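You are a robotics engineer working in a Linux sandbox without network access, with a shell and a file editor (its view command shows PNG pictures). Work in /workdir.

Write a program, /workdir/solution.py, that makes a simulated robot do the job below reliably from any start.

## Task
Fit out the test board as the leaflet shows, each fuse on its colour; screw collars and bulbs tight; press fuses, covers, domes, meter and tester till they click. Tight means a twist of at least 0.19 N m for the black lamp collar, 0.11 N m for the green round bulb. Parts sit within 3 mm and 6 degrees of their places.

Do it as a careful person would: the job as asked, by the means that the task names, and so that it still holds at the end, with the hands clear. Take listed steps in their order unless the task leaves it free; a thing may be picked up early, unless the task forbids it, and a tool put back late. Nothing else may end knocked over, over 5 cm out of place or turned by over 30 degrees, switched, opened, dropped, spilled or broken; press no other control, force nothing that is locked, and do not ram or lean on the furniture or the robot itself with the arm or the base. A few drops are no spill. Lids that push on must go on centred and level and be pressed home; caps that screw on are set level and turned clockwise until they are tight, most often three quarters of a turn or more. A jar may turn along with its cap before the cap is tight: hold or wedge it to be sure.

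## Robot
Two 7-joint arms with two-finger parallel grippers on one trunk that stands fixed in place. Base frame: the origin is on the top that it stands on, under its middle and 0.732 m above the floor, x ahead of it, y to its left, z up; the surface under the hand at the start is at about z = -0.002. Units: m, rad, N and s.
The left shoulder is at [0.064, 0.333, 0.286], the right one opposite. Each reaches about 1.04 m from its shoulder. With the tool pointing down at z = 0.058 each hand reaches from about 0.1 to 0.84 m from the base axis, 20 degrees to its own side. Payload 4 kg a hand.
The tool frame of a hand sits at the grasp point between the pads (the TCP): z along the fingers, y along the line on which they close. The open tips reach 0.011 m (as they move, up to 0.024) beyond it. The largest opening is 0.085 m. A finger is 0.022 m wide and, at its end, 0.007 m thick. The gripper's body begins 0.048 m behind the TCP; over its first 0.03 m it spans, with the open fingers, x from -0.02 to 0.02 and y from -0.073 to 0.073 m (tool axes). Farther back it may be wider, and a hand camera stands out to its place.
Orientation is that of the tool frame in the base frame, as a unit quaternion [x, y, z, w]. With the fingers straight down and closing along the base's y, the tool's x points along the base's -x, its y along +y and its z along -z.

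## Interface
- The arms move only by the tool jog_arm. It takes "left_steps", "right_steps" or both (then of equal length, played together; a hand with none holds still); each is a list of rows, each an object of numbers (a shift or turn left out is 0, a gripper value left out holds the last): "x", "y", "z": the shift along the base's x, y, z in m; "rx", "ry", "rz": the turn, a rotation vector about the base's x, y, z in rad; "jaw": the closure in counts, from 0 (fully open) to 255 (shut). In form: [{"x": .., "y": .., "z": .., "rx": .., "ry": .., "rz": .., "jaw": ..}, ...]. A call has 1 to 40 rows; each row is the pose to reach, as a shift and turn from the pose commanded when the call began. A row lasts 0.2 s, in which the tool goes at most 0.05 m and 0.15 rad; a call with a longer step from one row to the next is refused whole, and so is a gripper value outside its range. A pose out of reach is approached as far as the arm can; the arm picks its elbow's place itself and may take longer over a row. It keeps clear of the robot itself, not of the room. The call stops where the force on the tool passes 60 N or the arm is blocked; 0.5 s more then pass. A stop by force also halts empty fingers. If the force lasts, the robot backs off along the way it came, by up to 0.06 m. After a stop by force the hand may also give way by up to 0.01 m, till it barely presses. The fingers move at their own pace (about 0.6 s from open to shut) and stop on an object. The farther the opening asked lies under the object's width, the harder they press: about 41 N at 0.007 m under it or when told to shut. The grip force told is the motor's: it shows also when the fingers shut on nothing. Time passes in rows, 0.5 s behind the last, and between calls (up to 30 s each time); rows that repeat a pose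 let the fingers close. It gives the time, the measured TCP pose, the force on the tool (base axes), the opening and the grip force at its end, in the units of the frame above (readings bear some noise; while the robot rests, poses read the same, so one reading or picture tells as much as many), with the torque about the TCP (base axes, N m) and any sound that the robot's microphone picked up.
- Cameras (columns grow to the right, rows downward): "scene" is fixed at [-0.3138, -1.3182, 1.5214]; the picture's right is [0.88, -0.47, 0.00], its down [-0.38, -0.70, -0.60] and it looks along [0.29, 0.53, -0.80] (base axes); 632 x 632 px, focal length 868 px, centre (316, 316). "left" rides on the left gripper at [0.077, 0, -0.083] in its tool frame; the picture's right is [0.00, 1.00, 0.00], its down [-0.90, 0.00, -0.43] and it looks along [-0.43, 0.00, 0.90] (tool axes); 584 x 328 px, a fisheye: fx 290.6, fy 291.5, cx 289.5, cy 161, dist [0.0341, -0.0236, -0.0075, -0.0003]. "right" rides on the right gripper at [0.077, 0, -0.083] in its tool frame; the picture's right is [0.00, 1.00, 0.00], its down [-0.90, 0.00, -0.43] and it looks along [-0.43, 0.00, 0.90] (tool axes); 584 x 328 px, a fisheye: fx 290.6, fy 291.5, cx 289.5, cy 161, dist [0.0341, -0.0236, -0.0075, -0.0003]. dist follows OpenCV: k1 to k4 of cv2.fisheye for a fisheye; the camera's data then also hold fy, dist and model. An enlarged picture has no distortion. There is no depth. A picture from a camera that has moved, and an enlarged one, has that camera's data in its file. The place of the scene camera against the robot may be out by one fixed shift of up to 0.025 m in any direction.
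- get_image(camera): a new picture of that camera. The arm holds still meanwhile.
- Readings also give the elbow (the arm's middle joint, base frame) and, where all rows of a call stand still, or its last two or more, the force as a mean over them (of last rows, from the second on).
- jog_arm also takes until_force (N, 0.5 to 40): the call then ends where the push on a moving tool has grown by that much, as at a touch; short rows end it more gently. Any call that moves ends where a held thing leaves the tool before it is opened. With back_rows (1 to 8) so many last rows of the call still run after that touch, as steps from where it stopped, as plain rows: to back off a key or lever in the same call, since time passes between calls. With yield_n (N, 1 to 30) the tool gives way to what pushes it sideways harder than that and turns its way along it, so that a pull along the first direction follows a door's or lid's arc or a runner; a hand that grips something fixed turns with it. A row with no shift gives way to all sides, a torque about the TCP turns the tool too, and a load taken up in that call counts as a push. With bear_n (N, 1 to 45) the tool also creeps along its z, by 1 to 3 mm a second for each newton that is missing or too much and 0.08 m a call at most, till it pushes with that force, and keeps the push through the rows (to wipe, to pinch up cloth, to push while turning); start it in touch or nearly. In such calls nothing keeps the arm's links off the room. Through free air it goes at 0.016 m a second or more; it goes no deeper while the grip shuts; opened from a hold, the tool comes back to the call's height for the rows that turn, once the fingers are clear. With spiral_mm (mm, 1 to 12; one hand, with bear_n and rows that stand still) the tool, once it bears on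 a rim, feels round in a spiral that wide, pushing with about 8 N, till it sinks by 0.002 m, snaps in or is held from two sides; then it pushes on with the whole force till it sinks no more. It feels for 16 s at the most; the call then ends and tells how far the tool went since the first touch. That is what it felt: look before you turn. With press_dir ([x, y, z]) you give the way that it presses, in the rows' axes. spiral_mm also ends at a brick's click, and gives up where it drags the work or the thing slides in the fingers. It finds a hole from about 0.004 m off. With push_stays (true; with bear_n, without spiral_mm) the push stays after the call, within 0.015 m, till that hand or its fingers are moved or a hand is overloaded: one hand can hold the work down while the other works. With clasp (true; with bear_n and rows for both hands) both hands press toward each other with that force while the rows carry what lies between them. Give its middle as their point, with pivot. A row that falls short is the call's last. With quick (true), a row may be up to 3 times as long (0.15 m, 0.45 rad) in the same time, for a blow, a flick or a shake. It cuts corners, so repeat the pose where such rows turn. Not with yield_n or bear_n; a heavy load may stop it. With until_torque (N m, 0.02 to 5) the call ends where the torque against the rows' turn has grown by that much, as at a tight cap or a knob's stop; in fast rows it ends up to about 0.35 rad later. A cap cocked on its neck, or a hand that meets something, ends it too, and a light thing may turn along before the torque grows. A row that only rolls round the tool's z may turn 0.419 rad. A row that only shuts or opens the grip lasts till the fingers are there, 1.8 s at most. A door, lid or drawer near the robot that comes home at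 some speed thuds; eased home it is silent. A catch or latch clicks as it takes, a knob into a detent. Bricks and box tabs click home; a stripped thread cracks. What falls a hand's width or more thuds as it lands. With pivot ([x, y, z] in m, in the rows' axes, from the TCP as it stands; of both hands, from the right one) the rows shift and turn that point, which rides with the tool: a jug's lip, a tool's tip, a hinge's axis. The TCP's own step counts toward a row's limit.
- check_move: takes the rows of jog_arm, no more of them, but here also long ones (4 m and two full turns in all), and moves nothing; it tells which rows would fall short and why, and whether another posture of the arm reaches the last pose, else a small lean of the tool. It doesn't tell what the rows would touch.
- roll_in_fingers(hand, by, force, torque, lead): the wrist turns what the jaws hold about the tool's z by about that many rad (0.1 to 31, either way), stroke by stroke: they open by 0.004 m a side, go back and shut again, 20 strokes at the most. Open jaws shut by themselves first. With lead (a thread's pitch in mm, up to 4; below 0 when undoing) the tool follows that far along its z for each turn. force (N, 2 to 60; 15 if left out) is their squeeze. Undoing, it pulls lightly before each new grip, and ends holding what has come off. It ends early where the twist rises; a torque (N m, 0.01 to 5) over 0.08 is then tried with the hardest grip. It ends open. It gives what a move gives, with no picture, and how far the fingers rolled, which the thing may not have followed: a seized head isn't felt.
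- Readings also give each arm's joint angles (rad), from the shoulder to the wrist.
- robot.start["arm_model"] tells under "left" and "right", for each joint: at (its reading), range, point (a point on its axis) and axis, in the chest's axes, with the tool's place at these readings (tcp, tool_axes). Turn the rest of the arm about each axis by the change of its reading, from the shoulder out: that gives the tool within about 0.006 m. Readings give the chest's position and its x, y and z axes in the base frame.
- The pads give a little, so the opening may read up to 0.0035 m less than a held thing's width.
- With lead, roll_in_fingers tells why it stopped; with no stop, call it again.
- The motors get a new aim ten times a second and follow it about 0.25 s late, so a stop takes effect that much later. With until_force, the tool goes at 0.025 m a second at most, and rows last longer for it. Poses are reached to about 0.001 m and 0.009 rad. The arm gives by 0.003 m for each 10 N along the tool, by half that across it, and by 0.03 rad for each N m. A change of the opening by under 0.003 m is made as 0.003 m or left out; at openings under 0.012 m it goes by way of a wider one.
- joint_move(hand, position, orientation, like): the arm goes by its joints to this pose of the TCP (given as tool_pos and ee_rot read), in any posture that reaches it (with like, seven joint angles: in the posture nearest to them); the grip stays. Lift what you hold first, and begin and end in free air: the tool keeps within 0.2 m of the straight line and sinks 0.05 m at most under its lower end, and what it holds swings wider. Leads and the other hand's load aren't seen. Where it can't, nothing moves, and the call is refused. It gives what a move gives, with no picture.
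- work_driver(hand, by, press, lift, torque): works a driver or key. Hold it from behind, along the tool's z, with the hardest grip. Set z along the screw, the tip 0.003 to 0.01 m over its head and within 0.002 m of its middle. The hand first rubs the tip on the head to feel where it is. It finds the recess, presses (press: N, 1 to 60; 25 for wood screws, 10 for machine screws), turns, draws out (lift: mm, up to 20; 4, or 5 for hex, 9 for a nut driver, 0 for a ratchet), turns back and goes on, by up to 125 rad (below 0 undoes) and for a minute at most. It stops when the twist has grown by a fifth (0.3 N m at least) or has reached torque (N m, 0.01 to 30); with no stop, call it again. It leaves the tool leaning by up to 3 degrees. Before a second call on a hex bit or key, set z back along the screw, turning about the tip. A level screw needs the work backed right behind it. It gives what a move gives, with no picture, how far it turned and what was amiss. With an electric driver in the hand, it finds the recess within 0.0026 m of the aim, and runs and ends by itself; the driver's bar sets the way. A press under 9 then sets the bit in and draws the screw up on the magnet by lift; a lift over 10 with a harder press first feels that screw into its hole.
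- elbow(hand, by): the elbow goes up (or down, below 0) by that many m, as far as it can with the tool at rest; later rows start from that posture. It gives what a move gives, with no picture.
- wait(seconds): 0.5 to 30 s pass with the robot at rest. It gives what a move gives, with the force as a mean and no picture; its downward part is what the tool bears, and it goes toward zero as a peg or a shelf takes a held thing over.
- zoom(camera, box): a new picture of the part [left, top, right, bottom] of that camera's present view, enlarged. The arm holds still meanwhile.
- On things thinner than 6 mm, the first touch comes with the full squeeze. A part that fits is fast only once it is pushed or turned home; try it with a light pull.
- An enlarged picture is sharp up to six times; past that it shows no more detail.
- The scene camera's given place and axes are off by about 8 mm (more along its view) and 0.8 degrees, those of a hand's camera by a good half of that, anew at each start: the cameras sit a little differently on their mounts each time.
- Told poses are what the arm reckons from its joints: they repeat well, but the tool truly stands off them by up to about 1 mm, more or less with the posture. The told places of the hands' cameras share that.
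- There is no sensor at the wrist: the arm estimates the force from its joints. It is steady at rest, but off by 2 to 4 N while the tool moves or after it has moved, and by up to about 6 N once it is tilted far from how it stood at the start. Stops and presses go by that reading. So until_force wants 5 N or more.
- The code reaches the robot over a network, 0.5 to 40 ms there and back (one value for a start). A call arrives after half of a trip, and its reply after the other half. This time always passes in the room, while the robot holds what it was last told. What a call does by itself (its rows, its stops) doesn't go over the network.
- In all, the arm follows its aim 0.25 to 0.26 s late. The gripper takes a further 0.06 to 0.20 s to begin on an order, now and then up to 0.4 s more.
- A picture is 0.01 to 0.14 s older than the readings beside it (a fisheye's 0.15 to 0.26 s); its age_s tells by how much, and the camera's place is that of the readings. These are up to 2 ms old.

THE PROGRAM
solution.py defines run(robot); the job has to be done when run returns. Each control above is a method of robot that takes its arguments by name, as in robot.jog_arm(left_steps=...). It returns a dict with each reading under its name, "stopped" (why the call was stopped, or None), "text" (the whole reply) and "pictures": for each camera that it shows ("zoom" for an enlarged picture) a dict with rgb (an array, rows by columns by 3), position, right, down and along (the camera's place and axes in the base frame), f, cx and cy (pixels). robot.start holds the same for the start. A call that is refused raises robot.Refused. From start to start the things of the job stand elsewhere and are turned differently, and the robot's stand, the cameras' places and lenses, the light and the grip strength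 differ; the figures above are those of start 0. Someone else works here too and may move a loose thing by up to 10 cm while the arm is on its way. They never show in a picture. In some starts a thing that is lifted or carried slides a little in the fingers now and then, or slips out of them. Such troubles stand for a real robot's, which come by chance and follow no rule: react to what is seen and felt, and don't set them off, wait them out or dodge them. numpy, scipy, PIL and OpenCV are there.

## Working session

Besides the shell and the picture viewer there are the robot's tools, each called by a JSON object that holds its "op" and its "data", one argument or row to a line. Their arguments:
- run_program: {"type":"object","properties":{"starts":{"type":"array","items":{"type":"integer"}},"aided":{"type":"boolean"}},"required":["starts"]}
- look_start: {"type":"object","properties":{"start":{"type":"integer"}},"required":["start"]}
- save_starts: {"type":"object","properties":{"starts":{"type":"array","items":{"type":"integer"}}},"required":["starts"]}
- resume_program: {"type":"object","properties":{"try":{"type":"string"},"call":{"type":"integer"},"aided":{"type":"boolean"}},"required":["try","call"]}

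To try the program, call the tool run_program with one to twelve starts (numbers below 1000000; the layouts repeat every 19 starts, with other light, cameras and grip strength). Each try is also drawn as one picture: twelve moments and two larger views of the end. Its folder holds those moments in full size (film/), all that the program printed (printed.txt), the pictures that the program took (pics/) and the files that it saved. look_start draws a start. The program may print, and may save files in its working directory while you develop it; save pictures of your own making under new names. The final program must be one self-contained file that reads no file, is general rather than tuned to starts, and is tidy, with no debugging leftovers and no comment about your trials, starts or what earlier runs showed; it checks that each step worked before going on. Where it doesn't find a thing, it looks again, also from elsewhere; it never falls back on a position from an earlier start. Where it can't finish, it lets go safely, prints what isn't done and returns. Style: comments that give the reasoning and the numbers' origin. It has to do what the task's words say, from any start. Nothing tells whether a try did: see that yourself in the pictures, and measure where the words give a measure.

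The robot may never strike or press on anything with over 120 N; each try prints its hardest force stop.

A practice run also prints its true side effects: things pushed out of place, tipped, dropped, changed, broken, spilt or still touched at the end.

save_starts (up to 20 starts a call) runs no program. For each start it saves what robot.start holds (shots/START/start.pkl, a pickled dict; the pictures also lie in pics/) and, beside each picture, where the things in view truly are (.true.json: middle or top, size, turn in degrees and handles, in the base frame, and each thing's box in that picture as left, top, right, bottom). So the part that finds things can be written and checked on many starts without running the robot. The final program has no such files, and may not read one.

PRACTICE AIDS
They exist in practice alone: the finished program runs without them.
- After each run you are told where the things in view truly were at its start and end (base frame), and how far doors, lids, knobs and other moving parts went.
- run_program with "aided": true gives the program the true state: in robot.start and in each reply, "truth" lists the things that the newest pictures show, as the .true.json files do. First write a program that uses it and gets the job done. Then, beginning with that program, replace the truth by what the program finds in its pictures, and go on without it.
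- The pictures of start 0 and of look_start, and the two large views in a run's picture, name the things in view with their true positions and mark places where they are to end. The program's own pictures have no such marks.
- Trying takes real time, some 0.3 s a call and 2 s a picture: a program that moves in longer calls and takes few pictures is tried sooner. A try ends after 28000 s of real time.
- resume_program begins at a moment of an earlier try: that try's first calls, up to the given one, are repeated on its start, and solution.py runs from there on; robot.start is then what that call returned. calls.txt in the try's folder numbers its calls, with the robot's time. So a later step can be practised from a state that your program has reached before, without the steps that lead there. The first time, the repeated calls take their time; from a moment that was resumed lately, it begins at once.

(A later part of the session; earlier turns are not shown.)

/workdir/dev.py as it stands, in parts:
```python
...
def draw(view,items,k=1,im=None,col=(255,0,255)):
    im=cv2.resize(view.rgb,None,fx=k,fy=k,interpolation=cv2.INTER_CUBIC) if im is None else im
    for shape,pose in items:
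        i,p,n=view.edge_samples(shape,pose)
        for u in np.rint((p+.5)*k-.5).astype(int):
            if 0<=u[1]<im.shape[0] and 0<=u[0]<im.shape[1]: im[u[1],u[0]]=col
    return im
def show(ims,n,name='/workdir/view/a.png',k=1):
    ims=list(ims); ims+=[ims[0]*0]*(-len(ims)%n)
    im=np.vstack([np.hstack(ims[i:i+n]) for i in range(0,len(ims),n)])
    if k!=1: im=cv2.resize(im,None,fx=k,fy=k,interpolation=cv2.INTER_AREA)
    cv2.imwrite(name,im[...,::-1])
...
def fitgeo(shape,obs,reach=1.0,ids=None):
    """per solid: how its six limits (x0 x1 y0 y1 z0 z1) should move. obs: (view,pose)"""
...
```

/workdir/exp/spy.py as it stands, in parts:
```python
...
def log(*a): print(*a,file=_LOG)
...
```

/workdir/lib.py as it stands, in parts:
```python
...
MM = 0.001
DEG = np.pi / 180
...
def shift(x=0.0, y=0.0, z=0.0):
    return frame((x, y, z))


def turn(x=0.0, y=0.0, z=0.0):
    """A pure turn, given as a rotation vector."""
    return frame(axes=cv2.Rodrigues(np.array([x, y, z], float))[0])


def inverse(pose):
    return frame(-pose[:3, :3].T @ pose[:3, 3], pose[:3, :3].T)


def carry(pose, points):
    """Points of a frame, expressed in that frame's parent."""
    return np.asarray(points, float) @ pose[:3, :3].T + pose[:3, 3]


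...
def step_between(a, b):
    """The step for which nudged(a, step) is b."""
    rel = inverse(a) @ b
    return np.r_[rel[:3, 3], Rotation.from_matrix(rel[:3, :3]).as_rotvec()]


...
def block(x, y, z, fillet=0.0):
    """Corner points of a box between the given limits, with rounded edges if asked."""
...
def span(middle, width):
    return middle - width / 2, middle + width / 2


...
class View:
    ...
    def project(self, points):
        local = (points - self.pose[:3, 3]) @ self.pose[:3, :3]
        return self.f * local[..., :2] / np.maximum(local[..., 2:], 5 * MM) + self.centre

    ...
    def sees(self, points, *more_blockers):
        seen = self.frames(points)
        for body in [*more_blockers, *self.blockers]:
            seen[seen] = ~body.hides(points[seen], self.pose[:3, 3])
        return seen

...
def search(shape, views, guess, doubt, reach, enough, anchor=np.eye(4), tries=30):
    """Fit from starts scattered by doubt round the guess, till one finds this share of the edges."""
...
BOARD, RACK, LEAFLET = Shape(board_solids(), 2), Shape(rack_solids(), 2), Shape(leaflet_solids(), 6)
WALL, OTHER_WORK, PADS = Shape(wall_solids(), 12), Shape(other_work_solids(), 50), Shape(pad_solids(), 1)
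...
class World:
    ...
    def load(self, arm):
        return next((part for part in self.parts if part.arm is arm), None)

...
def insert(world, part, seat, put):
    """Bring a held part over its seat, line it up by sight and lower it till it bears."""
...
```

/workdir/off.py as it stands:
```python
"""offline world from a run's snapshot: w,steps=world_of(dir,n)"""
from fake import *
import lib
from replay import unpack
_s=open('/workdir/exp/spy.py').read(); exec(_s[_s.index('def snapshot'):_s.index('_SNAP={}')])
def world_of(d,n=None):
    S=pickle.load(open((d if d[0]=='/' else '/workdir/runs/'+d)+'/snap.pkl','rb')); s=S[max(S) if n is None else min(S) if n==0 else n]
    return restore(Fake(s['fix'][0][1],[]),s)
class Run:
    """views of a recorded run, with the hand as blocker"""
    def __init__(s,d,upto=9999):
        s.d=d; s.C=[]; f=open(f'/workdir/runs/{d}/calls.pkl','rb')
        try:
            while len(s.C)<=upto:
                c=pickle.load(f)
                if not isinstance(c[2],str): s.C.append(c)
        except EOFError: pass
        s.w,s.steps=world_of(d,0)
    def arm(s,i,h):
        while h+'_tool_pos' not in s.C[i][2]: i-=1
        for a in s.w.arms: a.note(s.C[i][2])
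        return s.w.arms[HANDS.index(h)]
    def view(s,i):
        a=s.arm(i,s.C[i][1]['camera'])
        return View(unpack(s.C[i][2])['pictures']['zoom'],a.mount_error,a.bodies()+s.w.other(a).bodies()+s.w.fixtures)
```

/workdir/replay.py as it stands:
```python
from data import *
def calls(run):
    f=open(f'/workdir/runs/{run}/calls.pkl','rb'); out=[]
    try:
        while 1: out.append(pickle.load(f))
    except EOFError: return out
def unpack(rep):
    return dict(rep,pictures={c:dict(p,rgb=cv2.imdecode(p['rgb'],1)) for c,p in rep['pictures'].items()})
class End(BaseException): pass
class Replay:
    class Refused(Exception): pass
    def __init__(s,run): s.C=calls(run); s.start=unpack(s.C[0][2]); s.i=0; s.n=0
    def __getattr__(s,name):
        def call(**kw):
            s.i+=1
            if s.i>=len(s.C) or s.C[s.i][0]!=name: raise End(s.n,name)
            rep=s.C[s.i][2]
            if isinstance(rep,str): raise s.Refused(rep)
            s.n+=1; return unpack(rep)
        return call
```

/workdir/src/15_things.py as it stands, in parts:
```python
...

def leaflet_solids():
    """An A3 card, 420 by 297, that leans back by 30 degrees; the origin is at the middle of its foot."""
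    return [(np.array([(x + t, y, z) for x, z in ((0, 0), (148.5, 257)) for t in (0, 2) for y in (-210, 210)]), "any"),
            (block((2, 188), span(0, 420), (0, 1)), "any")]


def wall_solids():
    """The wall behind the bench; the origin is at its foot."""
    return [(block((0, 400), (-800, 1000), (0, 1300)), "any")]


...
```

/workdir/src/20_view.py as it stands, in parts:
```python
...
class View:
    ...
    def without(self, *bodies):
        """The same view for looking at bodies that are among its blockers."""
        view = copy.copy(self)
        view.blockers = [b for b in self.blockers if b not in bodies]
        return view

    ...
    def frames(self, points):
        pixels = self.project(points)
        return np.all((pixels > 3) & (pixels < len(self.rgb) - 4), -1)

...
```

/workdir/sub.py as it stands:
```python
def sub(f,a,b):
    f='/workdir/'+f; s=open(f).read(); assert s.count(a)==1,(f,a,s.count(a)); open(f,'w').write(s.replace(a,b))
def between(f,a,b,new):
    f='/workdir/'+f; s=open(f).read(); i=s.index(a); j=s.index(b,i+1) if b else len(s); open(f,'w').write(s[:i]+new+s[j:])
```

```bash
cd /workdir && grep lowered runs/017_start4/log.txt | awk '{printf "%s;", $0}' | sed 's/  lowered//g; s/  */ /g'; echo; sed -n 455,475p runs/017_start4/log.txt | cut -c1-200;  sed -n 674,697p runs/017_start4/log.txt | cut -c1-200; sed -n 728,750p runs/017_start4/log.txt | cut -c1-200
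```

```text
 [0.11 0.05 6.69]; [0.1 0. 7.26]; [0.5 0.1 7.32]; [ 0.05 -0.12 -0.1 ]; [-0.18 0.65 1.53]; [-0.13 0.48 -0.47]; [-0.46 1.35 15.53]; [-0.3 -0.6 1.16]; [ 0.26 -0.54 0.28]; [-0.12 -0.09 1.16]; [ 0.28 -0.79 0.34]; [ 0.36 -0.25 1.33]; [-0.08 -0.22 2. ]; [-0.77 0.66 15.51]; [-0.42 -0.16 1.41]; [ 0.03 0.01 10.95]; [ 0.88 -0.26 5.59]; [-0.56 0.35 -0.72]; [-0.05 0.63 2.54]; [-0.2 -0.49 -0.64]; [-0.65 -0.02 -0.36]; [-0.68 0.01 0.38]; [ 0.24 -0.03 2.99]; [-0.02 -0.16 3.27];
  #225 384.5 jog_arm r {'rows': 6, 'dz': 91.6} [ 277.2 -124.   122.6] F [-0.4, -0.9, -0.6] Tz -0.03 w 76.0 41.5 
== fuse cover right lean 0 cost 0 0.13 to [-52. 150.]
  #226 385.9 joint_move r {} [249.2 -11.7 116. ] F [-0.7, -0.8, -1.8] Tz 0.17 w 76.0 41.5 
  #227 zoom r
  in hand 0.84 [ 0.55  0.01 12.05  4.25 27.5   0.97]
  board 0.77 [-0.59  3.68  0.83]
  #228 387.7 jog_arm r {'rows': 5, 'dz': -53.0} [248.5  -9.7  63.3] F [-0.2, -0.1, -1.3] Tz 0.07 w 76.0 41.3 
  #229 zoom r
  in hand 0.94 [ 0.66 -0.06 12.2   2.49 -4.46  0.14]
  board 0.77 [0.17 1.71 1.02]
  #230 389.5 jog_arm r {'until_force': 8.0, 'rows': 9, 'dz': -31.2} [248.8  -9.1  49.6] F [-0.3, -0.9, -0.5] Tz 0.07 w 76.0 41.1 stopped in row 5 (right hand): touch
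  lowered [-0.46  1.35 15.53]
  #231 390.6 jog_arm r {'rows': 3, 'dz': 13.5} [249.5 -11.3  62.7] F [-0.3, 0.1, -1.6] Tz -0.11 w 76.0 41.0 
  #232 zoom r
  in hand 0.95 [ 0.78  0.18 12.27  2.03 -0.4  -1.45]
  board 0.8 [-0.09  1.47  0.56]
  #233 392.9 jog_arm r {'until_force': 8.0, 'rows': 9, 'dz': -31.2} [248.9 -11.1  34.7] F [-1.1, -0.1, 0.4] Tz 0.03 w 76.0 40.9 stopped in row 8 (right hand): touch
  lowered [-0.3  -0.6   1.16]
  #234 395.4 jog_arm r {'bear_n': 22, 'rows': 10, 'dz': 0.0} [249.  -11.5  33.4] F [-3.1, -4.4, 21.4] Tz 0.05 w 76.0 41.6 heard: snap
  #235 397.1 jog_arm r {'bear_n': 5, 'rows': 6, 'dz': 0.0} [249.  -11.5  33.5] F [-1.4, -1.0, 4.6] Tz 0.08 w 76.0 41.1 
  #236 398.6 jog_arm r {'rows': 2, 'dz': 0.0} [249.  -11.4  33.4] F [-0.7, 0.0, -0.5] Tz 0.07 w 84.8 0.1 
  #362 595.6 jog_arm r {'rows': 5, 'dz': 70.0} [ 537.6 -284.8  106.9] F [-0.7, 0.1, -0.6] Tz -0.15 w 50.0 41.3 
  #363 601.1 joint_move r {} [353.9  -3.  123.1] F [0.3, -1.3, -1.3] Tz -0.18 w 50.0 41.3 
  #364 zoom r
  in hand 1.0 [-0.37  0.13 -0.43 -6.15  8.46 -0.92]
  board 0.9 [0.87 0.53 1.83]
  #365 602.6 jog_arm r {'rows': 4, 'dz': -43.7} [354.1  -1.6  79.8] F [0.1, -0.4, -1.5] Tz 0.04 w 50.0 41.8 
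  #366 zoom r
  in hand 0.97 [-0.22  0.   -0.24 -3.1   1.93 -1.01]
  board 0.87 [0.77 0.87 2.42]
  #367 604.1 jog_arm r {'until_force': 8.0, 'rows': 8, 'dz': -26.0} [353.6  -0.7  71.3] F [-2.0, -0.2, -0.6] Tz -0.03 w 50.0 41.8 stopped in row 4 (right hand): touch
  lowered [-0.77  0.66 15.51]
  #368 605.2 jog_arm r {'rows': 3, 'dz': 8.5} [355.   -1.6  79.2] F [-0.3, -1.0, -2.2] Tz -0.18 w 50.0 41.5 
  #369 zoom r
  in hand 0.93 [-0.36 -0.12 -0.24 -0.66  6.67 -0.89]
  board 0.86 [0.87 0.91 1.82]
  #370 607.4 jog_arm r {'until_force': 8.0, 'rows': 8, 'dz': -26.0} [353.9  -1.4  56.6] F [-1.3, -0.4, 0.4] Tz 0.04 w 50.0 41.7 stopped in row 7 (right hand): touch
  lowered [-0.42 -0.16  1.41]
  #371 609.9 jog_arm r {'bear_n': 22, 'rows': 10, 'dz': 0.0} [354.   -1.1  56.4] F [-5.3, -4.8, 21.5] Tz 0.04 w 50.0 41.7 
  #372 612.4 jog_arm r {'bear_n': 34, 'rows': 10, 'dz': 0.0} [353.4  -1.7  55.4] F [-7.3, -6.4, 32.3] Tz 0.15 w 50.0 42.0 heard: snap
  #373 614.1 jog_arm r {'bear_n': 5, 'rows': 6, 'dz': 0.0} [353.3  -1.7  55.4] F [-2.1, -0.3, 4.8] Tz 0.15 w 50.0 41.8 
  #374 615.7 jog_arm r {'rows': 2, 'dz': 0.0} [353.4  -1.7  55.4] F [-0.1, 0.7, 0.3] Tz 0.14 w 60.0 0.1 
  #375 617.2 jog_arm r {'rows': 5, 'dz': 70.0} [353.7  -1.  123.9] F [-0.9, 0.2, -0.6] Tz 0.0 w 60.0 0.1 
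  #376 zoom r
  board 0.89 [0.8  0.63 1.83]
  #393 647.1 jog_arm l {'rows': 5, 'dz': 70.0} [ 163.3 -402.5  110.9] F [-0.4, -3.3, 1.0] Tz -0.29 w 46.0 41.9 
  #394 650.6 joint_move l {} [380.3 -82.6 131.8] F [0.3, -3.1, 1.5] Tz -0.33 w 46.0 41.8 
  #395 zoom l
  in hand 0.99 [ 0.4   0.03  0.79 -1.27 25.14 -3.26]
  board 0.79 [1.09 0.71 0.04]
  #396 652.1 jog_arm l {'rows': 4, 'dz': -45.8} [382.  -82.7  86.1] F [0.5, -3.3, -0.4] Tz -0.22 w 46.0 42.3 
  #397 zoom l
  in hand 0.89 [  0.83  -0.12   0.06  -0.3  -12.83  -0.24]
  board 0.75 [ 0.26  0.58 -0.4 ]
  #398 653.8 jog_arm l {'until_force': 8.0, 'rows': 8, 'dz': -27.1} [381.5 -82.3  72. ] F [0.9, -2.8, -5.3] Tz -0.22 w 46.0 41.7 stopped in row 5 (left hand): touch
  lowered [ 0.03  0.01 10.95]
  #399 654.9 jog_arm l {'rows': 3, 'dz': 14.1} [381.5 -82.9  88.6] F [1.4, -1.2, 1.1] Tz -0.2 w 46.0 41.6 
  #400 zoom l
  in hand 0.89 [  0.78  -0.21  -0.39  -0.21 -12.08   0.34]
  board 0.76 [ 0.38  0.54 -0.66]
  #401 657.0 jog_arm l {'until_force': 8.0, 'rows': 8, 'dz': -29.4} [382.6 -82.5  66.8] F [1.1, -2.7, -0.9] Tz -0.16 w 46.0 41.9 stopped in row 7 (left hand): touch
  lowered [ 0.88 -0.26  5.59]
  #402 659.5 jog_arm l {'bear_n': 22, 'rows': 10, 'dz': 0.0} [382.8 -82.1  62.3] F [-3.6, 2.7, 20.7] Tz -0.53 w 46.0 41.7 heard: snap
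  #403 661.2 jog_arm l {'bear_n': 5, 'rows': 6, 'dz': 0.0} [382.8 -82.1  62.2] F [-1.4, -2.1, 2.8] Tz -0.5 w 46.0 41.2 
  #404 662.3 jog_arm l {'rows': 2, 'dz': 0.0} [382.4 -82.   60.4] F [-1.0, -1.2, 0.4] Tz -0.14 w 54.8 0.1 
  #405 663.8 jog_arm l {'rows': 5, 'dz': 70.0} [382.6 -82.1 130.7] F [1.2, -2.3, 0.5] Tz -0.33 w 54.8 0.1 
  #406 zoom l
  board 0.78 [ 0.5   0.74 -0.65]
```

```bash
cd /workdir && cat > exp/t6.py <<'E'
import sys; sys.path.insert(0,'/workdir')
import pickle,numpy as np
np.set_printoptions(precision=1,suppress=True,linewidth=200)
f=open('runs/017_start4/calls.pkl','rb'); cmd={}; out=[]; n=-1; shown=0; seq=[]
try:
  while 1:
    name,kw,rep=pickle.load(f)
    if isinstance(rep,str): continue
    n+=1
    if name=='joint_move':
        h=kw['hand']; cmd[h]=np.array(kw['position']); out.append([(n,'J',0,(rep[h+'_tool_pos']-cmd[h])*1e3)])
    if name=='jog_arm':
        h='left' if 'left_steps' in kw else 'right'; r=kw[h+'_steps'][-1]
        if rep['stopped'] and not shown: print(rep['stopped']); shown=1
        if rep['stopped'] or 'bear_n' in kw: cmd.pop(h,0)
        if h in cmd:
            d=np.array([r[k] for k in 'xyz']); cmd[h]=cmd[h]+d; out[-1].append((n,'g' if 'jaw' in r else 'l' if 'until_force' in kw else 'f',d*1e3,(rep[h+'_tool_pos']-cmd[h])*1e3))
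except EOFError: pass
for o in [o for o in out if len(o)>1][8:36]: print(o[0][0],*['%s%s>%s'%(k,'' if k in'Jg' else d,e) for n,k,d,e in o[:3]])
E
python3 exp/t6.py | sed 's/  */ /g'
```

```text
stopped in row 5 (left hand): the force on the tool changed by as much as was asked; the commanded pose now lies on the row's line, as far along as the tool got
164 J>[-0.2 -0.1 0. ] f[ 0.3 0.8 -49.1]>[0.4 0.1 0.2]
175 J>[-0.4 -0.3 -0.1] l[ -0.1 0.9 -34.3]>[ 0.3 -0.1 -0.3] l[ -1.1 -1. -34.9]>[-0.2 -0.3 0.2]
183 J>[ 0.1 -0.1 -0. ] f[ -0.2 0.1 -39.6]>[-0.5 -0.2 0. ]
194 J>[ 0.5 0. -0.4] f[ 0.4 1.2 -43.1]>[ 0.5 -0.2 -0.1]
205 J>[-0.3 0.1 -0.1] l[ -0.6 -0.3 -34.9]>[-0.4 -0.3 -0.3] l[ -0. 0.3 -34.5]>[ 0.2 -0.8 0.1]
215 J>[-0.4 0. -0.4] f[ 0.6 1.6 -38.8]>[ 0. -0.3 -0.4]
226 J>[-0.1 0.5 -0.2] f[ -0.6 3.1 -53. ]>[-0.2 -0.7 0. ] g>[0.2 0.4 0. ]
247 J>[ 0.3 -0.1 -0.1] l[ -1.1 0.3 -35.2]>[-0.2 0.2 0.1] l[ 0.7 -0.4 -35.3]>[-0.5 0.1 0.1]
257 J>[-0.3 -0.2 -0.2] f[ 0.7 1.2 -41.2]>[-0.4 0.2 -0.1] l[ 0.2 -0.5 -30.7]>[-0.2 -0.3 2.1]
268 J>[-0.1 0.6 -0.4] l[ -0.5 -0.7 -34.5]>[ 0.1 -0.1 -0.2] l[ -0.1 0.8 -35.1]>[0.1 0.1 0. ]
278 J>[-0.3 0.2 -0.3] f[ 0.8 0.7 -60.5]>[0.4 0.4 0.2]
288 J>[ 0.2 0.2 -0.3] l[ -1.1 -1.2 -34.6]>[ 0. 0.3 -0.2] l[ 0. 0.2 -34.8]>[-0.4 0. -0.2]
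300 J>[-0.1 -0.3 0.1] f[ 0.5 0.7 -60.3]>[ 0.1 0.1 -0.2] l[ -0.5 0.1 -11.4]>[ 0.4 -0.6 2.2]
312 J>[ 0.2 0.3 -0.9] l[ -0.3 -0.8 -34.4]>[ 0. 0.4 -0.2] l[ 0.1 0.2 -36. ]>[-0.2 0.2 0.2]
320 J>[ 0. -0.1 0. ] f[ 0. 0.7 -26.4]>[-0.6 -0. 0. ] g>[ 0.2 -0.1 0.2]
335 J>[-0.2 0.5 0.1] l[ 0.3 -0.1 -34.7]>[-0.2 -0.2 -0.5] l[ 0.4 0.8 -34.4]>[ 0.3 -0. -0.9]
343 J>[-0.1 0.2 0. ] f[ -0.1 0.3 -25.4]>[0.2 0. 0.1]
355 J>[-0. -0.1 0.3] l[ -0.4 0.6 -35.3]>[-0.9 0.2 -0.1] l[ 1.2 -0.2 -34.5]>[-0.4 0. 0.2]
363 J>[ 0. -0.8 -0. ] f[ 0.5 1.1 -43.7]>[-0.2 -0.6 0.4] g>[0.1 0. 0. ]
383 J>[-0.5 0.4 -1.1] l[ 0.7 0.1 -34.3]>[-0.1 -0.3 -0. ] l[ -0.2 0.3 -36.3]>[ 0.2 -0.4 -0.2]
394 J>[-0.2 0.5 -0.1] f[ 1.4 0.1 -45.8]>[ 0.1 0.3 -0. ] g>[ 0. -0.1 0.2]
412 J>[ 0.1 0.9 -0.6] l[ -0.1 -0.1 -34.2]>[-0.2 0.4 0.3] l[ 0.3 0.4 -35.7]>[-0.4 -0. 0.2]
421 J>[-0.4 0.3 -0.3] f[ 1.3 0.8 -58.7]>[ 0. -0.3 0. ]
430 J>[ 0.1 -0.8 -0. ] l[ 0.1 1.2 -34.7]>[ 0.3 -0.2 0. ] l[ -0.3 -0.7 -34.9]>[ 0.4 0.1 -0.3]
439 J>[ 0.1 -0. -0.1] f[ 1. 1. -59.6]>[-0.2 -0.5 0.1]
451 J>[-0. 0.3 0.3] l[ -0.3 -0.5 -34.7]>[0.2 0.1 0.1] l[ -0.1 0.2 -34.7]>[-0.2 0.1 -0.4]
460 J>[ 0.1 0.2 -0.1] f[ -0.2 0.3 -38.2]>[0. 0. 0.1]
470 J>[ 0.1 0. -0.2] l[ 0.4 0.7 -34.4]>[ 0.3 0.3 -0. ] l[ -0.3 -0.3 -35. ]>[-0.4 0.4 -0.5]
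```

```bash
cd /workdir && cat exp/t3.py; python3 - <<'E'
import sys; sys.path.insert(0,'/workdir')
from sub import *
between('src/20_view.py','''        """Which pixels have each of the parts' colours.''','    def blurred','''        """Which pixels have each of the parts' colours. The limits lie between the colours' measured ranges."""
        warm, cold, light = np.moveaxis(self.hues, 2, 0)
        red, dark = warm + 0.4 * cold > 0.6, light < np.percentile(light, 75) - 0.6
        vivid = {"red": red, "orange": (warm > 0.28) & (warm - 0.4 * cold > 0.52) & (cold < -0.25) & ~red,
                 "yellow": (warm < 0.4) & (cold < -0.62), "green": (warm < -0.3) & (cold < 0), "blue": cold > 0.22}
        plain = ~np.any(list(vivid.values()), 0)
        wood = np.percentile(cold[~dark], 30)  # porcelain is less yellow than the wood round it
        return vivid | {"dark": plain & dark, "white": plain & ~dark & (cold > wood + 0.04)}

''')
E
cat > exp/t7.py <<'E'
import sys; sys.path.insert(0,'/workdir')
from off import *
import re
ims=[]
for d in('017_start4','017_start5'):
    R=Run(d,70); L=open(f'runs/{d}/log.txt').read(); print(re.findall(r'fixture.*',L))
    ids=[int(x) for x in re.findall(r'joint_move[^\n]*\n  #(\d+) zoom',L) if int(x)<70]
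    for i in ids[8:]:
        v=R.view(i); F=[b for b in R.w.fixtures if b.shape in(LEAFLET,RACK,WALL)]
        if v.frames(F[1].middle):
            im=v.rgb.copy()
            for b in F: draw(v.without(b),[(b.shape,b.pose)],im=im)
            ims.append(im)
show(ims[:6],3)
E
python3 exp/t7.py
```

```text
import sys; sys.path.insert(0,'/workdir')
from data import *
from fake import Fake
for s in eval(sys.argv[1]):
    B,V,TP=load(s); w=World(Fake(B,[])); w.board=Body(BOARD,B); w.bench=B[2,3]
    w.fixtures=[w.board,Body(RACK,B@shift(.045,-.265)),Body(LEAFLET,search(LEAFLET,V[:4],B@shift(.225,-.104),[.015,.015,.001,.001,.001,.035],.012,.6)[0])]
    t=time.time(); out=[]
    for v in V[2:4]+V[:2]:
        v.blockers+=w.fixtures+w.parts; tried=np.zeros(w.cells.shape[:2],bool)
        while w.lacking():
            seen,odd=oddness(w,v); m=cv2.GaussianBlur(odd.astype(np.float32),(0,0),3)*~tried
            if m.max()<.4: break
            c=w.cells.reshape(-1,3)[m.argmax()]; tried|=np.linalg.norm(w.cells-c,axis=2)<.03
            spot=v.on_plane(v.project(c),w.bench+.018)
            u=copy.copy(v); u.blockers=[b for b in v.blockers if b.hides(spot+SLIDES*3,v.pose[:3,3]).any()]
            R=sorted([identify(w,u,spot,[k],0) for k in KINDS],key=lambda r:-r[1]); p,l=R[0]
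            tp=min(TP,key=lambda q:np.linalg.norm(q.middle-spot)); d=np.linalg.norm((tp.middle-(p.middle if p else spot))[:2])/MM
            ok=p and (p.kind is BULB or tp.kind is p.kind and d<4 and abs(wrap(heading(p.pose)-heading(tp.pose)-(p.kind is SWITCH)*np.pi/2*0,2*np.pi/p.kind.turns))<(.1 if p.kind.turns<24 else 9))
            if ok and l>RECOGNISED: out.append('%s %d/%d'%(p.kind.name.split()[-1][:3],l*100,R[1][1]*100))
            elif l>.4 or d<25: print('   ??',p and p.kind.name,'%.2f %.2f'%(l,R[1][1]),'true',tp.kind.name,'%.0f'%d,p and round(wrap(heading(p.pose)-heading(tp.pose),2*np.pi/p.kind.turns)/DEG),carry(inverse(B),spot)*1e3,'m %.2f'%m.max())
            if l>RECOGNISED: w.parts.append(p); v.blockers.append(p)
    print(s,len(w.parts),'%.0fs'%(time.time()-t),' '.join(out),[k.name for k in w.lacking()])
['fixture 0.97 [  46.25 -264.63   -0.2     0.07   -0.02    0.36]', 'fixture 0.65 [ 244.62 -112.57    1.07   -0.05    0.23   35.23]', 'fixture 0.91 [435.5    7.03  -0.02   0.01  -0.     1.33]']
['fixture 0.79 [  47.77 -263.53   -0.26    0.03   -0.03   -0.34]', 'fixture 0.64 [ 243.64 -110.7     1.09    0.23    0.04    2.67]', 'fixture 0.92 [445.28   0.     0.01   0.    -0.    -1.4 ]']
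```

View /workdir/view/a.png

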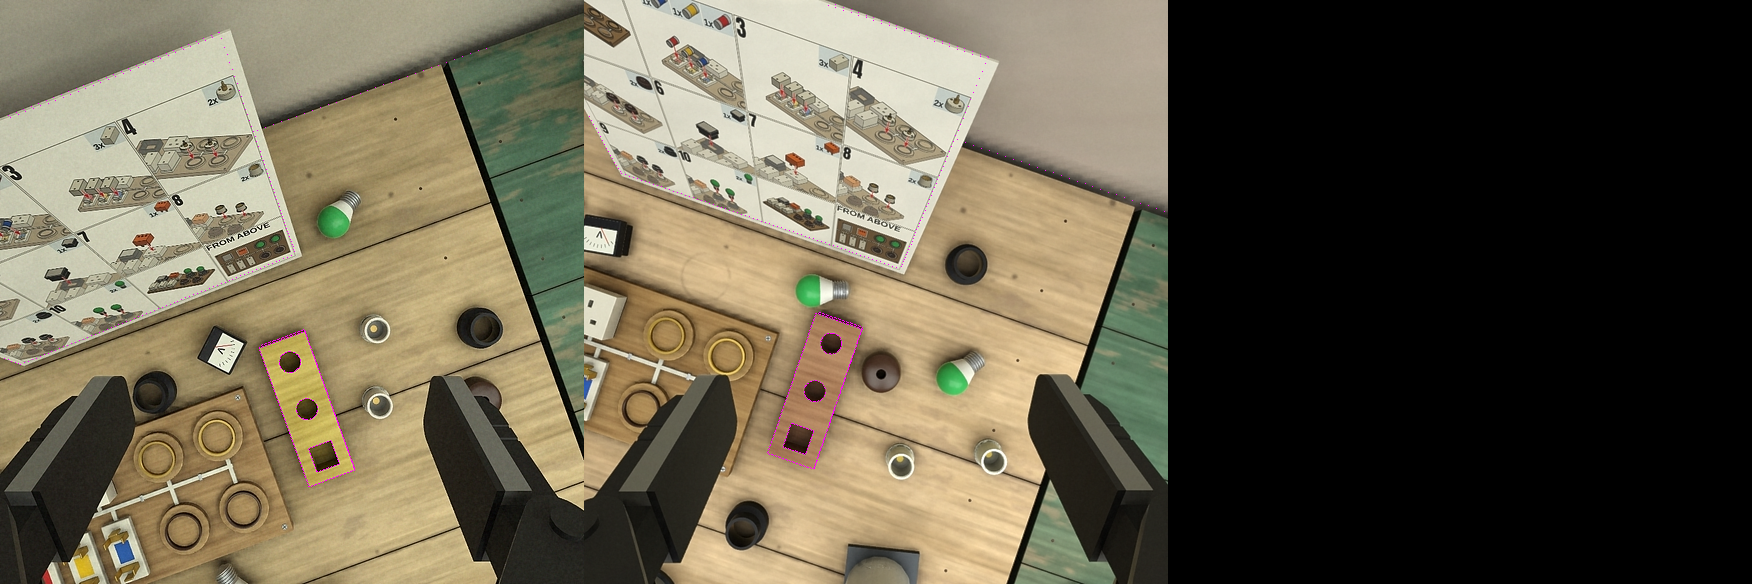

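```bash
cd /workdir && cat > exp/t7.py <<'E'
import sys; sys.path.insert(0,'/workdir')
from off import *
import re
d='017_start4'; R=Run(d,110); L=open(f'runs/{d}/log.txt').read()
ids=[int(x) for x in re.findall(r'joint_move[^\n]*\n  #(\d+) zoom',L) if int(x)<110]
lf=[b for b in R.w.fixtures if b.shape is LEAFLET][0]; ims=[]; meta=[]
for c in [(0,-210,0),(0,210,0),(148,-210,257),(148,210,257)]:
    X=carry(lf.pose,np.array(c)*MM); row=[]
    for i in ids:
        v=R.view(i).without(lf)
        u=v.project(X)
        if v.sees(X[None]+[0,0,.002])[0] and len(row)<5:
            o=np.round(u).astype(int)-30; im=cv2.resize(cv2.getRectSubPix(v.rgb,(60,60),(o[0]+29.5,o[1]+29.5)),None,fx=5,fy=5,interpolation=cv2.INTER_CUBIC); cv2.circle(im,(152,152),2,(255,0,255),-1)
            cv2.putText(im,str(i),(3,18),0,.6,(255,0,255),2); row.append(im); meta.append((len(ims)//5,len(row)-1,o,v.pose,v.f,v.centre))
    ims+=row+[np.zeros((300,300,3),np.uint8)]*(5-len(row))
show(ims,5); pickle.dump((meta,lf.pose),open('/tmp/meta.pkl','wb'))
E
python3 exp/t7.py
```

```text
(no output)
```

View /workdir/view/a.png

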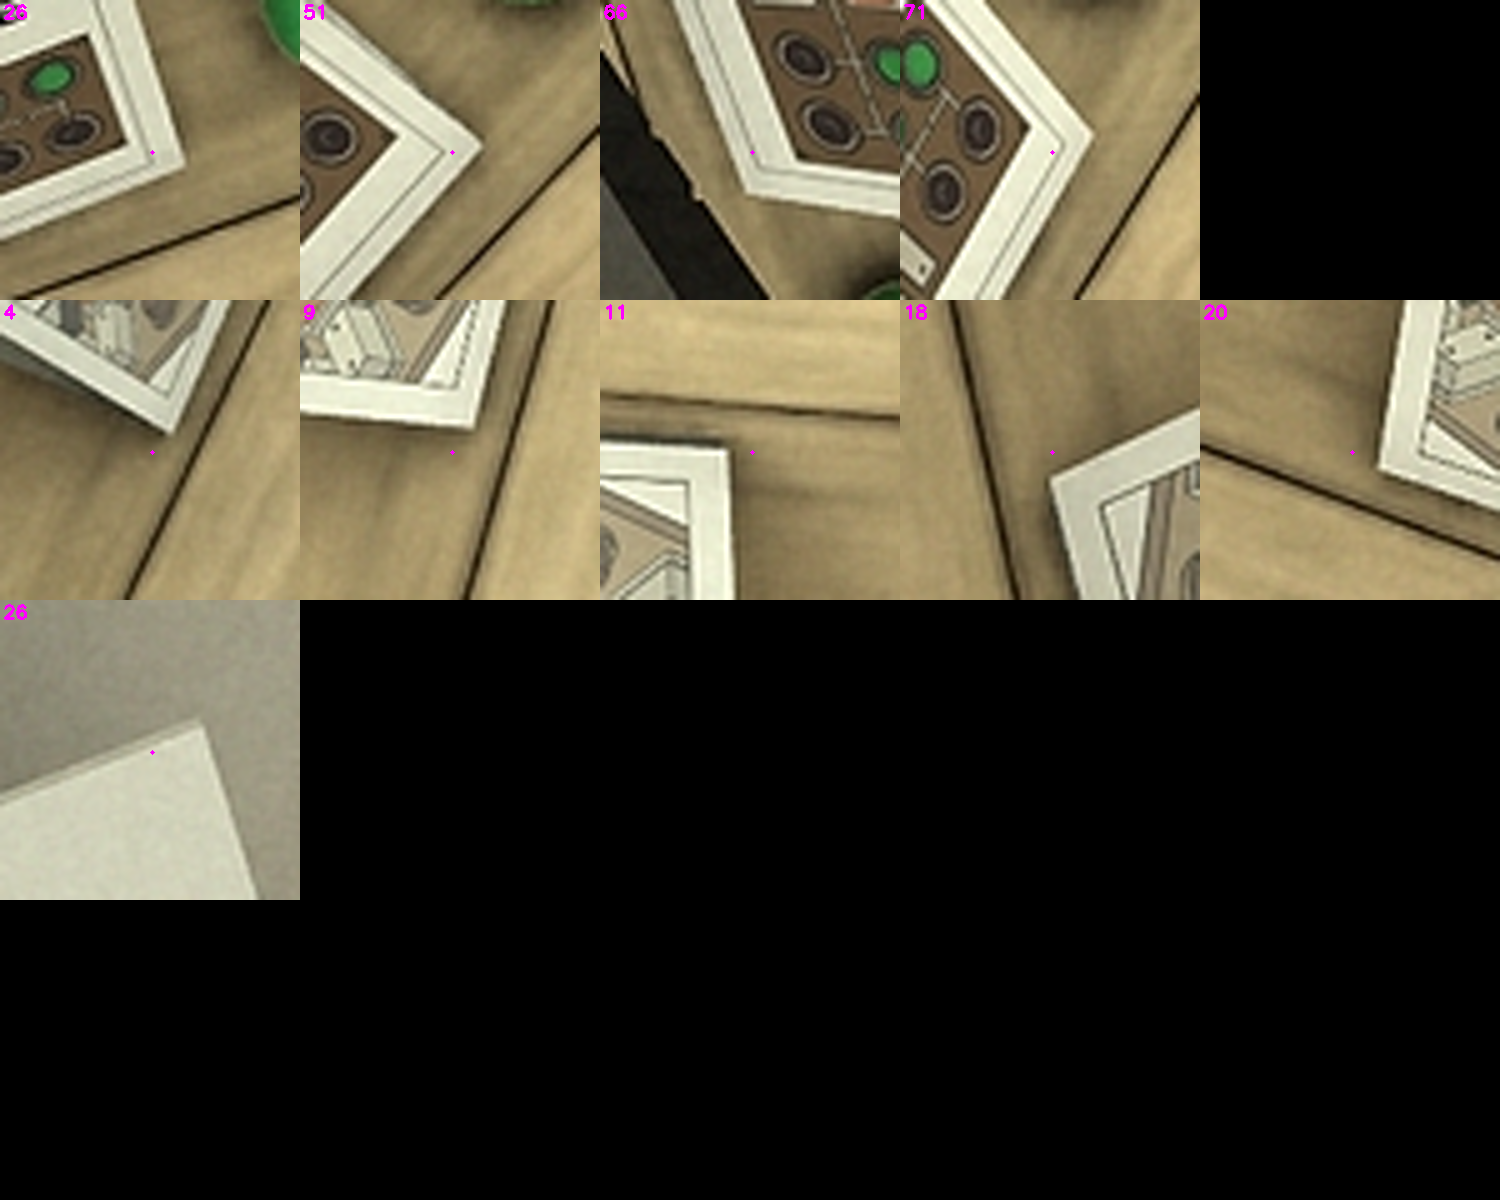

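```bash
cd /workdir && python3 - <<'E'
import sys; sys.path.insert(0,'/workdir')
from sub import *
between('src/15_things.py','def leaflet_solids','def wall_solids','''def leaflet_solids():
    """An A3 card with a printed frame that leans back by 30 degrees; the origin is at the middle of its foot."""
    card = block((0, 2), span(0, 420), (1, 297)), block((-0.2, 1), span(0, 400), (7, 255))
    return [(carry(turn(y=30 * DEG), points), "any") for points in card] + [
        (block((2, 188), span(0, 420), (0, 1)), "any")]


''')
E
cat > exp/t7.py <<'E'
import sys; sys.path.insert(0,'/workdir')
from off import *
import re
ims=[]
for d in('017_start4','017_start5'):
    R=Run(d,40); L=open(f'runs/{d}/log.txt').read(); i=int(re.search(r'#(\d+) zoom .\nfixture',L)[1]); v=R.view(i); v=v.without(*R.w.fixtures[2:]); B=R.w.board.pose
    for g in((.22,-.1),(.2,-.075),(.24,-.14)):
        t=time.time(); p,s=search(LEAFLET,[v],B@shift(*g),(0.02,0.02,MM,MM,MM,0.04),12*MM,.85); print(d,'%.2f'%s,step_between(B,p)*1e3,time.time()-t)
    fitgeo(LEAFLET,[(v,p)],3,[0,1]); ims.append(draw(v,[(LEAFLET,p)],2)[:800,:900])
show(ims,2)
for s in STARTS:
    B,V,TP=load(s)
    for v in V[:4]:
        if v.sees(carry(B@shift(.22,-.1),LEAFLET.spot)).mean()>.5:
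            p,u=search(LEAFLET,[v],B@shift(.22,-.1),(0.02,0.02,MM,MM,MM,0.04),12*MM,.85); print(s,'%.2f'%u,step_between(B,p)[[0,1,5]]*1e3,end='; ')
E
python3 exp/t7.py
```

```text
017_start4 0.61 [ 223.71 -117.12   -0.5     0.12   -0.24   -2.74] 0.5546131134033203
017_start4 0.48 [223.97 -54.69  -0.29   0.17  -0.1   -0.4 ] 0.581104040145874
017_start4 0.59 [ 239.63 -120.28    0.46   -0.05    0.12   32.06] 0.4773740768432617
 0 mid   77.20    1.00 size  154.96  422.24 z   0.91 261.11 d [-0.78  4.44 -0.12  2.12  1.04  3.9 ] n 187 sup 0.57
 1 mid   64.23   -0.63 size  129.66  402.57 z   6.09 220.73 d [-3.92  0.7  -1.91  0.66  0.52 -0.21] n 150 sup 0.50
017_start5 0.60 [ 225.77 -117.15   -0.31    0.06    0.01   -2.45] 0.5058972835540771
017_start5 0.44 [225.82 -54.16   0.11  -0.03   0.03  -0.94] 0.5419321060180664
017_start5 0.57 [ 243.84 -120.28    0.73    0.16    0.11   10.48] 0.47354602813720703
 0 mid   73.70   -0.27 size  152.97  417.97 z  -1.76 257.92 d [-3.28 -0.04  0.74 -1.28 -1.63  0.71] n 183 sup 0.13
 1 mid   63.47    1.39 size  127.98  404.45 z   6.78 222.15 d [-3.85 -0.91 -0.83  3.62  1.21  1.21] n 175 sup 0.14
96 0.75 [ 215.03 -107.59  -38.59]; 96 0.70 [ 214.59 -106.77  -36.8 ]; 97 0.81 [223.66 -74.72  -3.35]; 97 0.74 [240.25 -78.02  11.23]; 99 0.77 [ 237.72 -122.29   22.35]; 99 0.77 [ 221.54 -120.85    3.23]; 100 0.84 [ 221.24 -116.74   -3.08]; 100 0.63 [ 224.05 -122.82   -2.89]; 101 0.78 [ 223.01 -118.35   -0.53]; 102 0.78 [236.13 -85.02  13.34]; 102 0.74 [224.29 -86.32   2.42]; 104 0.60 [ 204.42 -106.41  -73.12]; 105 0.60 [ 228.52 -100.77   23.61]; 106 0.77 [ 226.73 -105.45    1.58]; 
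```

View /workdir/view/a.png

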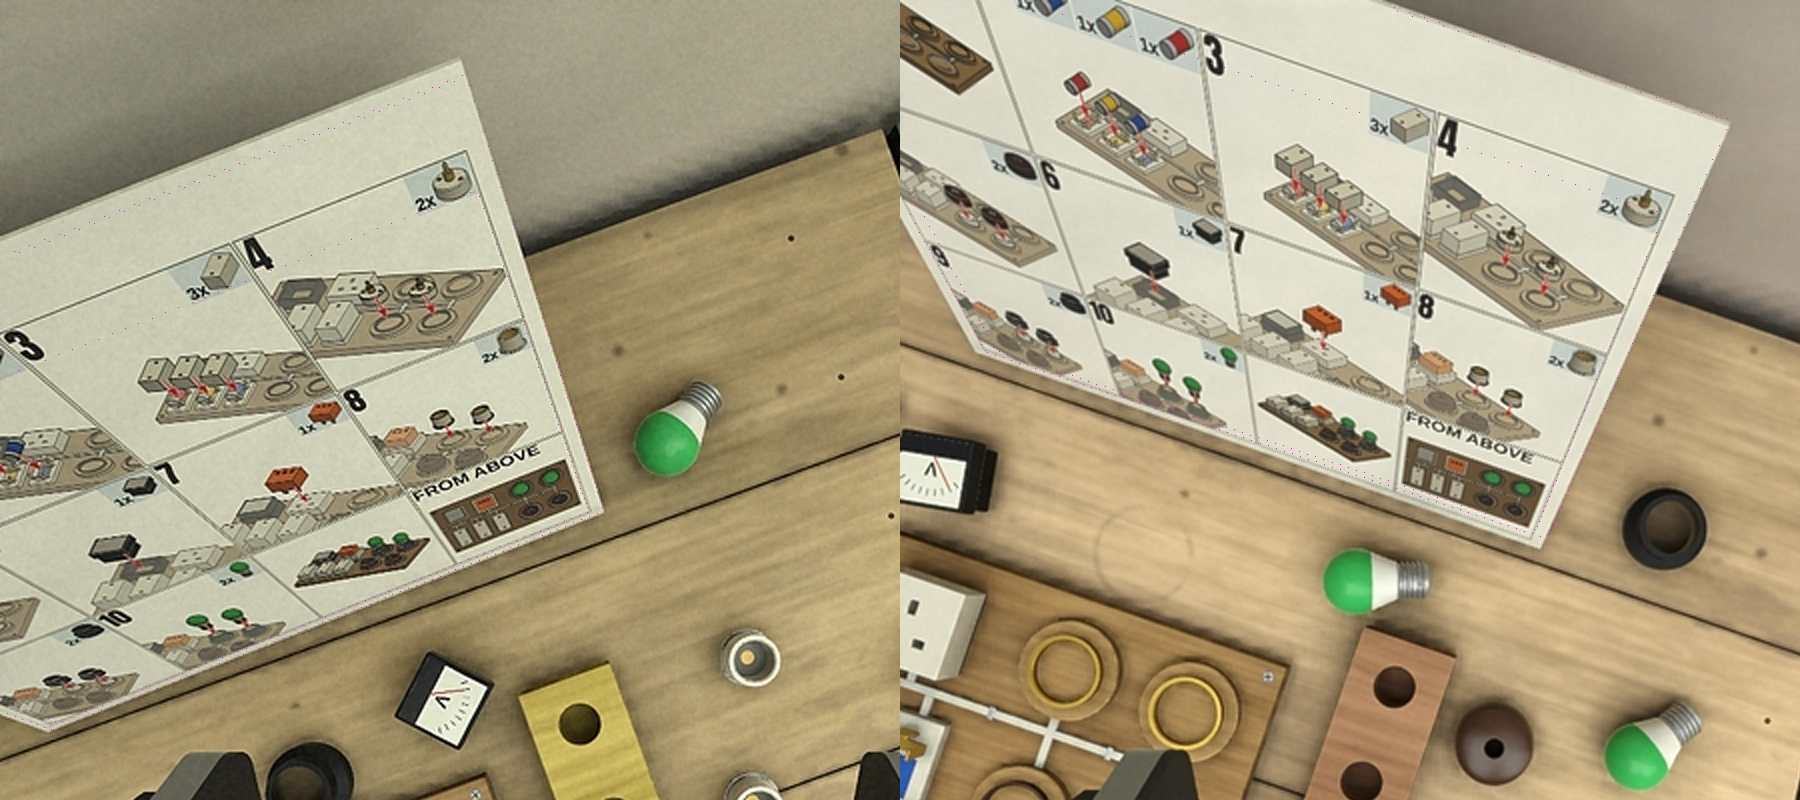

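```bash
cd /workdir && cat > exp/t8.py <<'E'
import sys; sys.path.insert(0,'/workdir')
from off import *
import re
V=[];Bs=[]
for d in('017_start4','017_start5'):
    R=Run(d,40); L=open(f'runs/{d}/log.txt').read(); i=int(re.search(r'#(\d+) zoom .\nfixture',L)[1]); V.append(R.view(i)); Bs.append(R.w.board.pose)
px=[[(461,65),(604,512),(48,731),(467,152),(588,511)],[(829,125),(640,547),(77,352),(773,193),(630,532)]]
meta,_=pickle.load(open('/tmp/meta.pkl','rb')); c2={(0,0):(185,165),(0,1):(184,146),(0,2):(147,192),(0,3):(194,134),(1,0):(171,134),(1,1):(173,128),(1,2):(129,151),(1,3):(150,184),(1,4):(178,169)}
def res(x):
    lean,W,H,z0,m,t,b=x[6:]; r=[]
    for k in(0,1):
        P=Bs[k]@shift(x[3*k]*MM,x[3*k+1]*MM,z0*MM)@turn(z=x[3*k+2]*DEG)@turn(y=lean*DEG)
        X=carry(P,np.array([(0,-W/2,H),(0,-W/2,0),(0,W/2,0),(0,-W/2+m,t),(0,-W/2+m,b)])*MM)
        r+=list((V[k].project(X)-((np.array(px[k])+.5)/2-.5)).ravel())
        if k==0:
            for a,j,o,pose,f,c in meta:
                l=carry(inverse(pose),X[1+a]); r+=list(f*l[:2]/l[2]+c-(o+(np.array(c2[a,j])+.5)/5-.5))
    return np.r_[r,(H/W-297/420)*float(sys.argv[1])]
s=least_squares(res,[240,-120,0,240,-120,0,30,420,297,0,10,265,7]); print(s.x,np.abs(s.fun).max())
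E
python3 exp/t8.py 0; python3 exp/t8.py 1000
```

```text
Traceback (most recent call last):
  File "/workdir/exp/t8.py", line 19, in <module>
    s=least_squares(res,[240,-120,0,240,-120,0,30,420,297,0,10,265,7]); print(s.x,np.abs(s.fun).max())
  File "/workdir/exp/t8.py", line 17, in res
    l=carry(inverse(pose),X[1+a]); r+=list(f*l[:2]/l[2]+c-(o+(np.array(c2[a,j])+.5)/5-.5))
                                                                       ~~^^^^^
KeyError: (2, 0)
Traceback (most recent call last):
  File "/workdir/exp/t8.py", line 19, in <module>
    s=least_squares(res,[240,-120,0,240,-120,0,30,420,297,0,10,265,7]); print(s.x,np.abs(s.fun).max())
  File "/workdir/exp/t8.py", line 17, in res
    l=carry(inverse(pose),X[1+a]); r+=list(f*l[:2]/l[2]+c-(o+(np.array(c2[a,j])+.5)/5-.5))
                                                                       ~~^^^^^
KeyError: (2, 0)
```

```bash
cd /workdir && sed -i 's/in meta:/in meta[:9]:/' exp/t8.py; python3 exp/t8.py 0 2>&1 | tail -1; python3 exp/t8.py 1000 2>&1 | tail -1
```

```text
[ 238.86 -120.23    1.6   239.51 -117.91   -0.27   31.1   419.97  297.25    4.95    9.62  266.78   11.11] 1.7718543638560789
[ 238.86 -120.24    1.6   239.51 -117.92   -0.27   31.21  420.    297.      4.94    9.63  266.5    11.09] 1.7607965625120698
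```

```bash
cd /workdir && python3 - <<'E'
import sys; sys.path.insert(0,'/workdir')
from sub import *
between('src/15_things.py','def leaflet_solids','def wall_solids','''def leaflet_solids():
    """An A3 card with four by three panels that leans back by 31 degrees; the origin is under its lower edge."""
    card = [block((0, 3), span(0, 420), (0, 297))] + [
        block((-0.2, 1), span(y, 99), span(z, 85)) for y in (-150, -50, 50, 150) for z in (53, 139, 224)]
    return [(carry(shift(z=5) @ turn(y=31 * DEG), points), "any") for points in card] + [
        (block((10, 188), span(0, 420), (0, 3)), "any")]


''')
E
python3 exp/t7.py | grep -v mid
```

```text
017_start4 0.70 [ 238.55 -119.93    1.41   -0.08   -0.23   29.62] 0.9088726043701172
017_start4 0.46 [234.49 -57.85   0.99  -0.08   0.17  47.15] 0.919482946395874
017_start4 0.70 [ 238.55 -119.94    1.44   -0.09   -0.23   29.63] 0.8728358745574951
017_start5 0.72 [ 237.59 -117.66    2.21    0.18   -0.41   -3.92] 0.9213070869445801
017_start5 0.44 [238.24 -52.69   0.69   0.02  -0.02  -3.71] 0.9052615165710449
017_start5 0.72 [ 237.58 -117.67    2.2     0.17   -0.42   -3.85] 0.8121683597564697
96 0.70 [ 213.7  -107.4   -37.57]; 97 0.73 [240.66 -80.99   9.86]; 97 0.81 [238.26 -78.18  11.89]; 99 0.65 [ 234.77 -120.75   17.13]; 99 0.65 [ 236.72 -121.92   28.73]; 100 0.75 [ 234.13 -119.85   -6.68]; 100 0.68 [ 235.79 -118.09   -2.89]; 101 0.77 [ 237.36 -119.96   -0.66]; 102 0.67 [235.77 -84.41  13.31]; 102 0.68 [235.96 -85.52   8.23]; 104 0.66 [ 197.66 -106.27  -77.89]; 105 0.65 [ 230.64 -100.25   23.14]; 106 0.70 [ 230.34 -105.5     3.59]; 
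```

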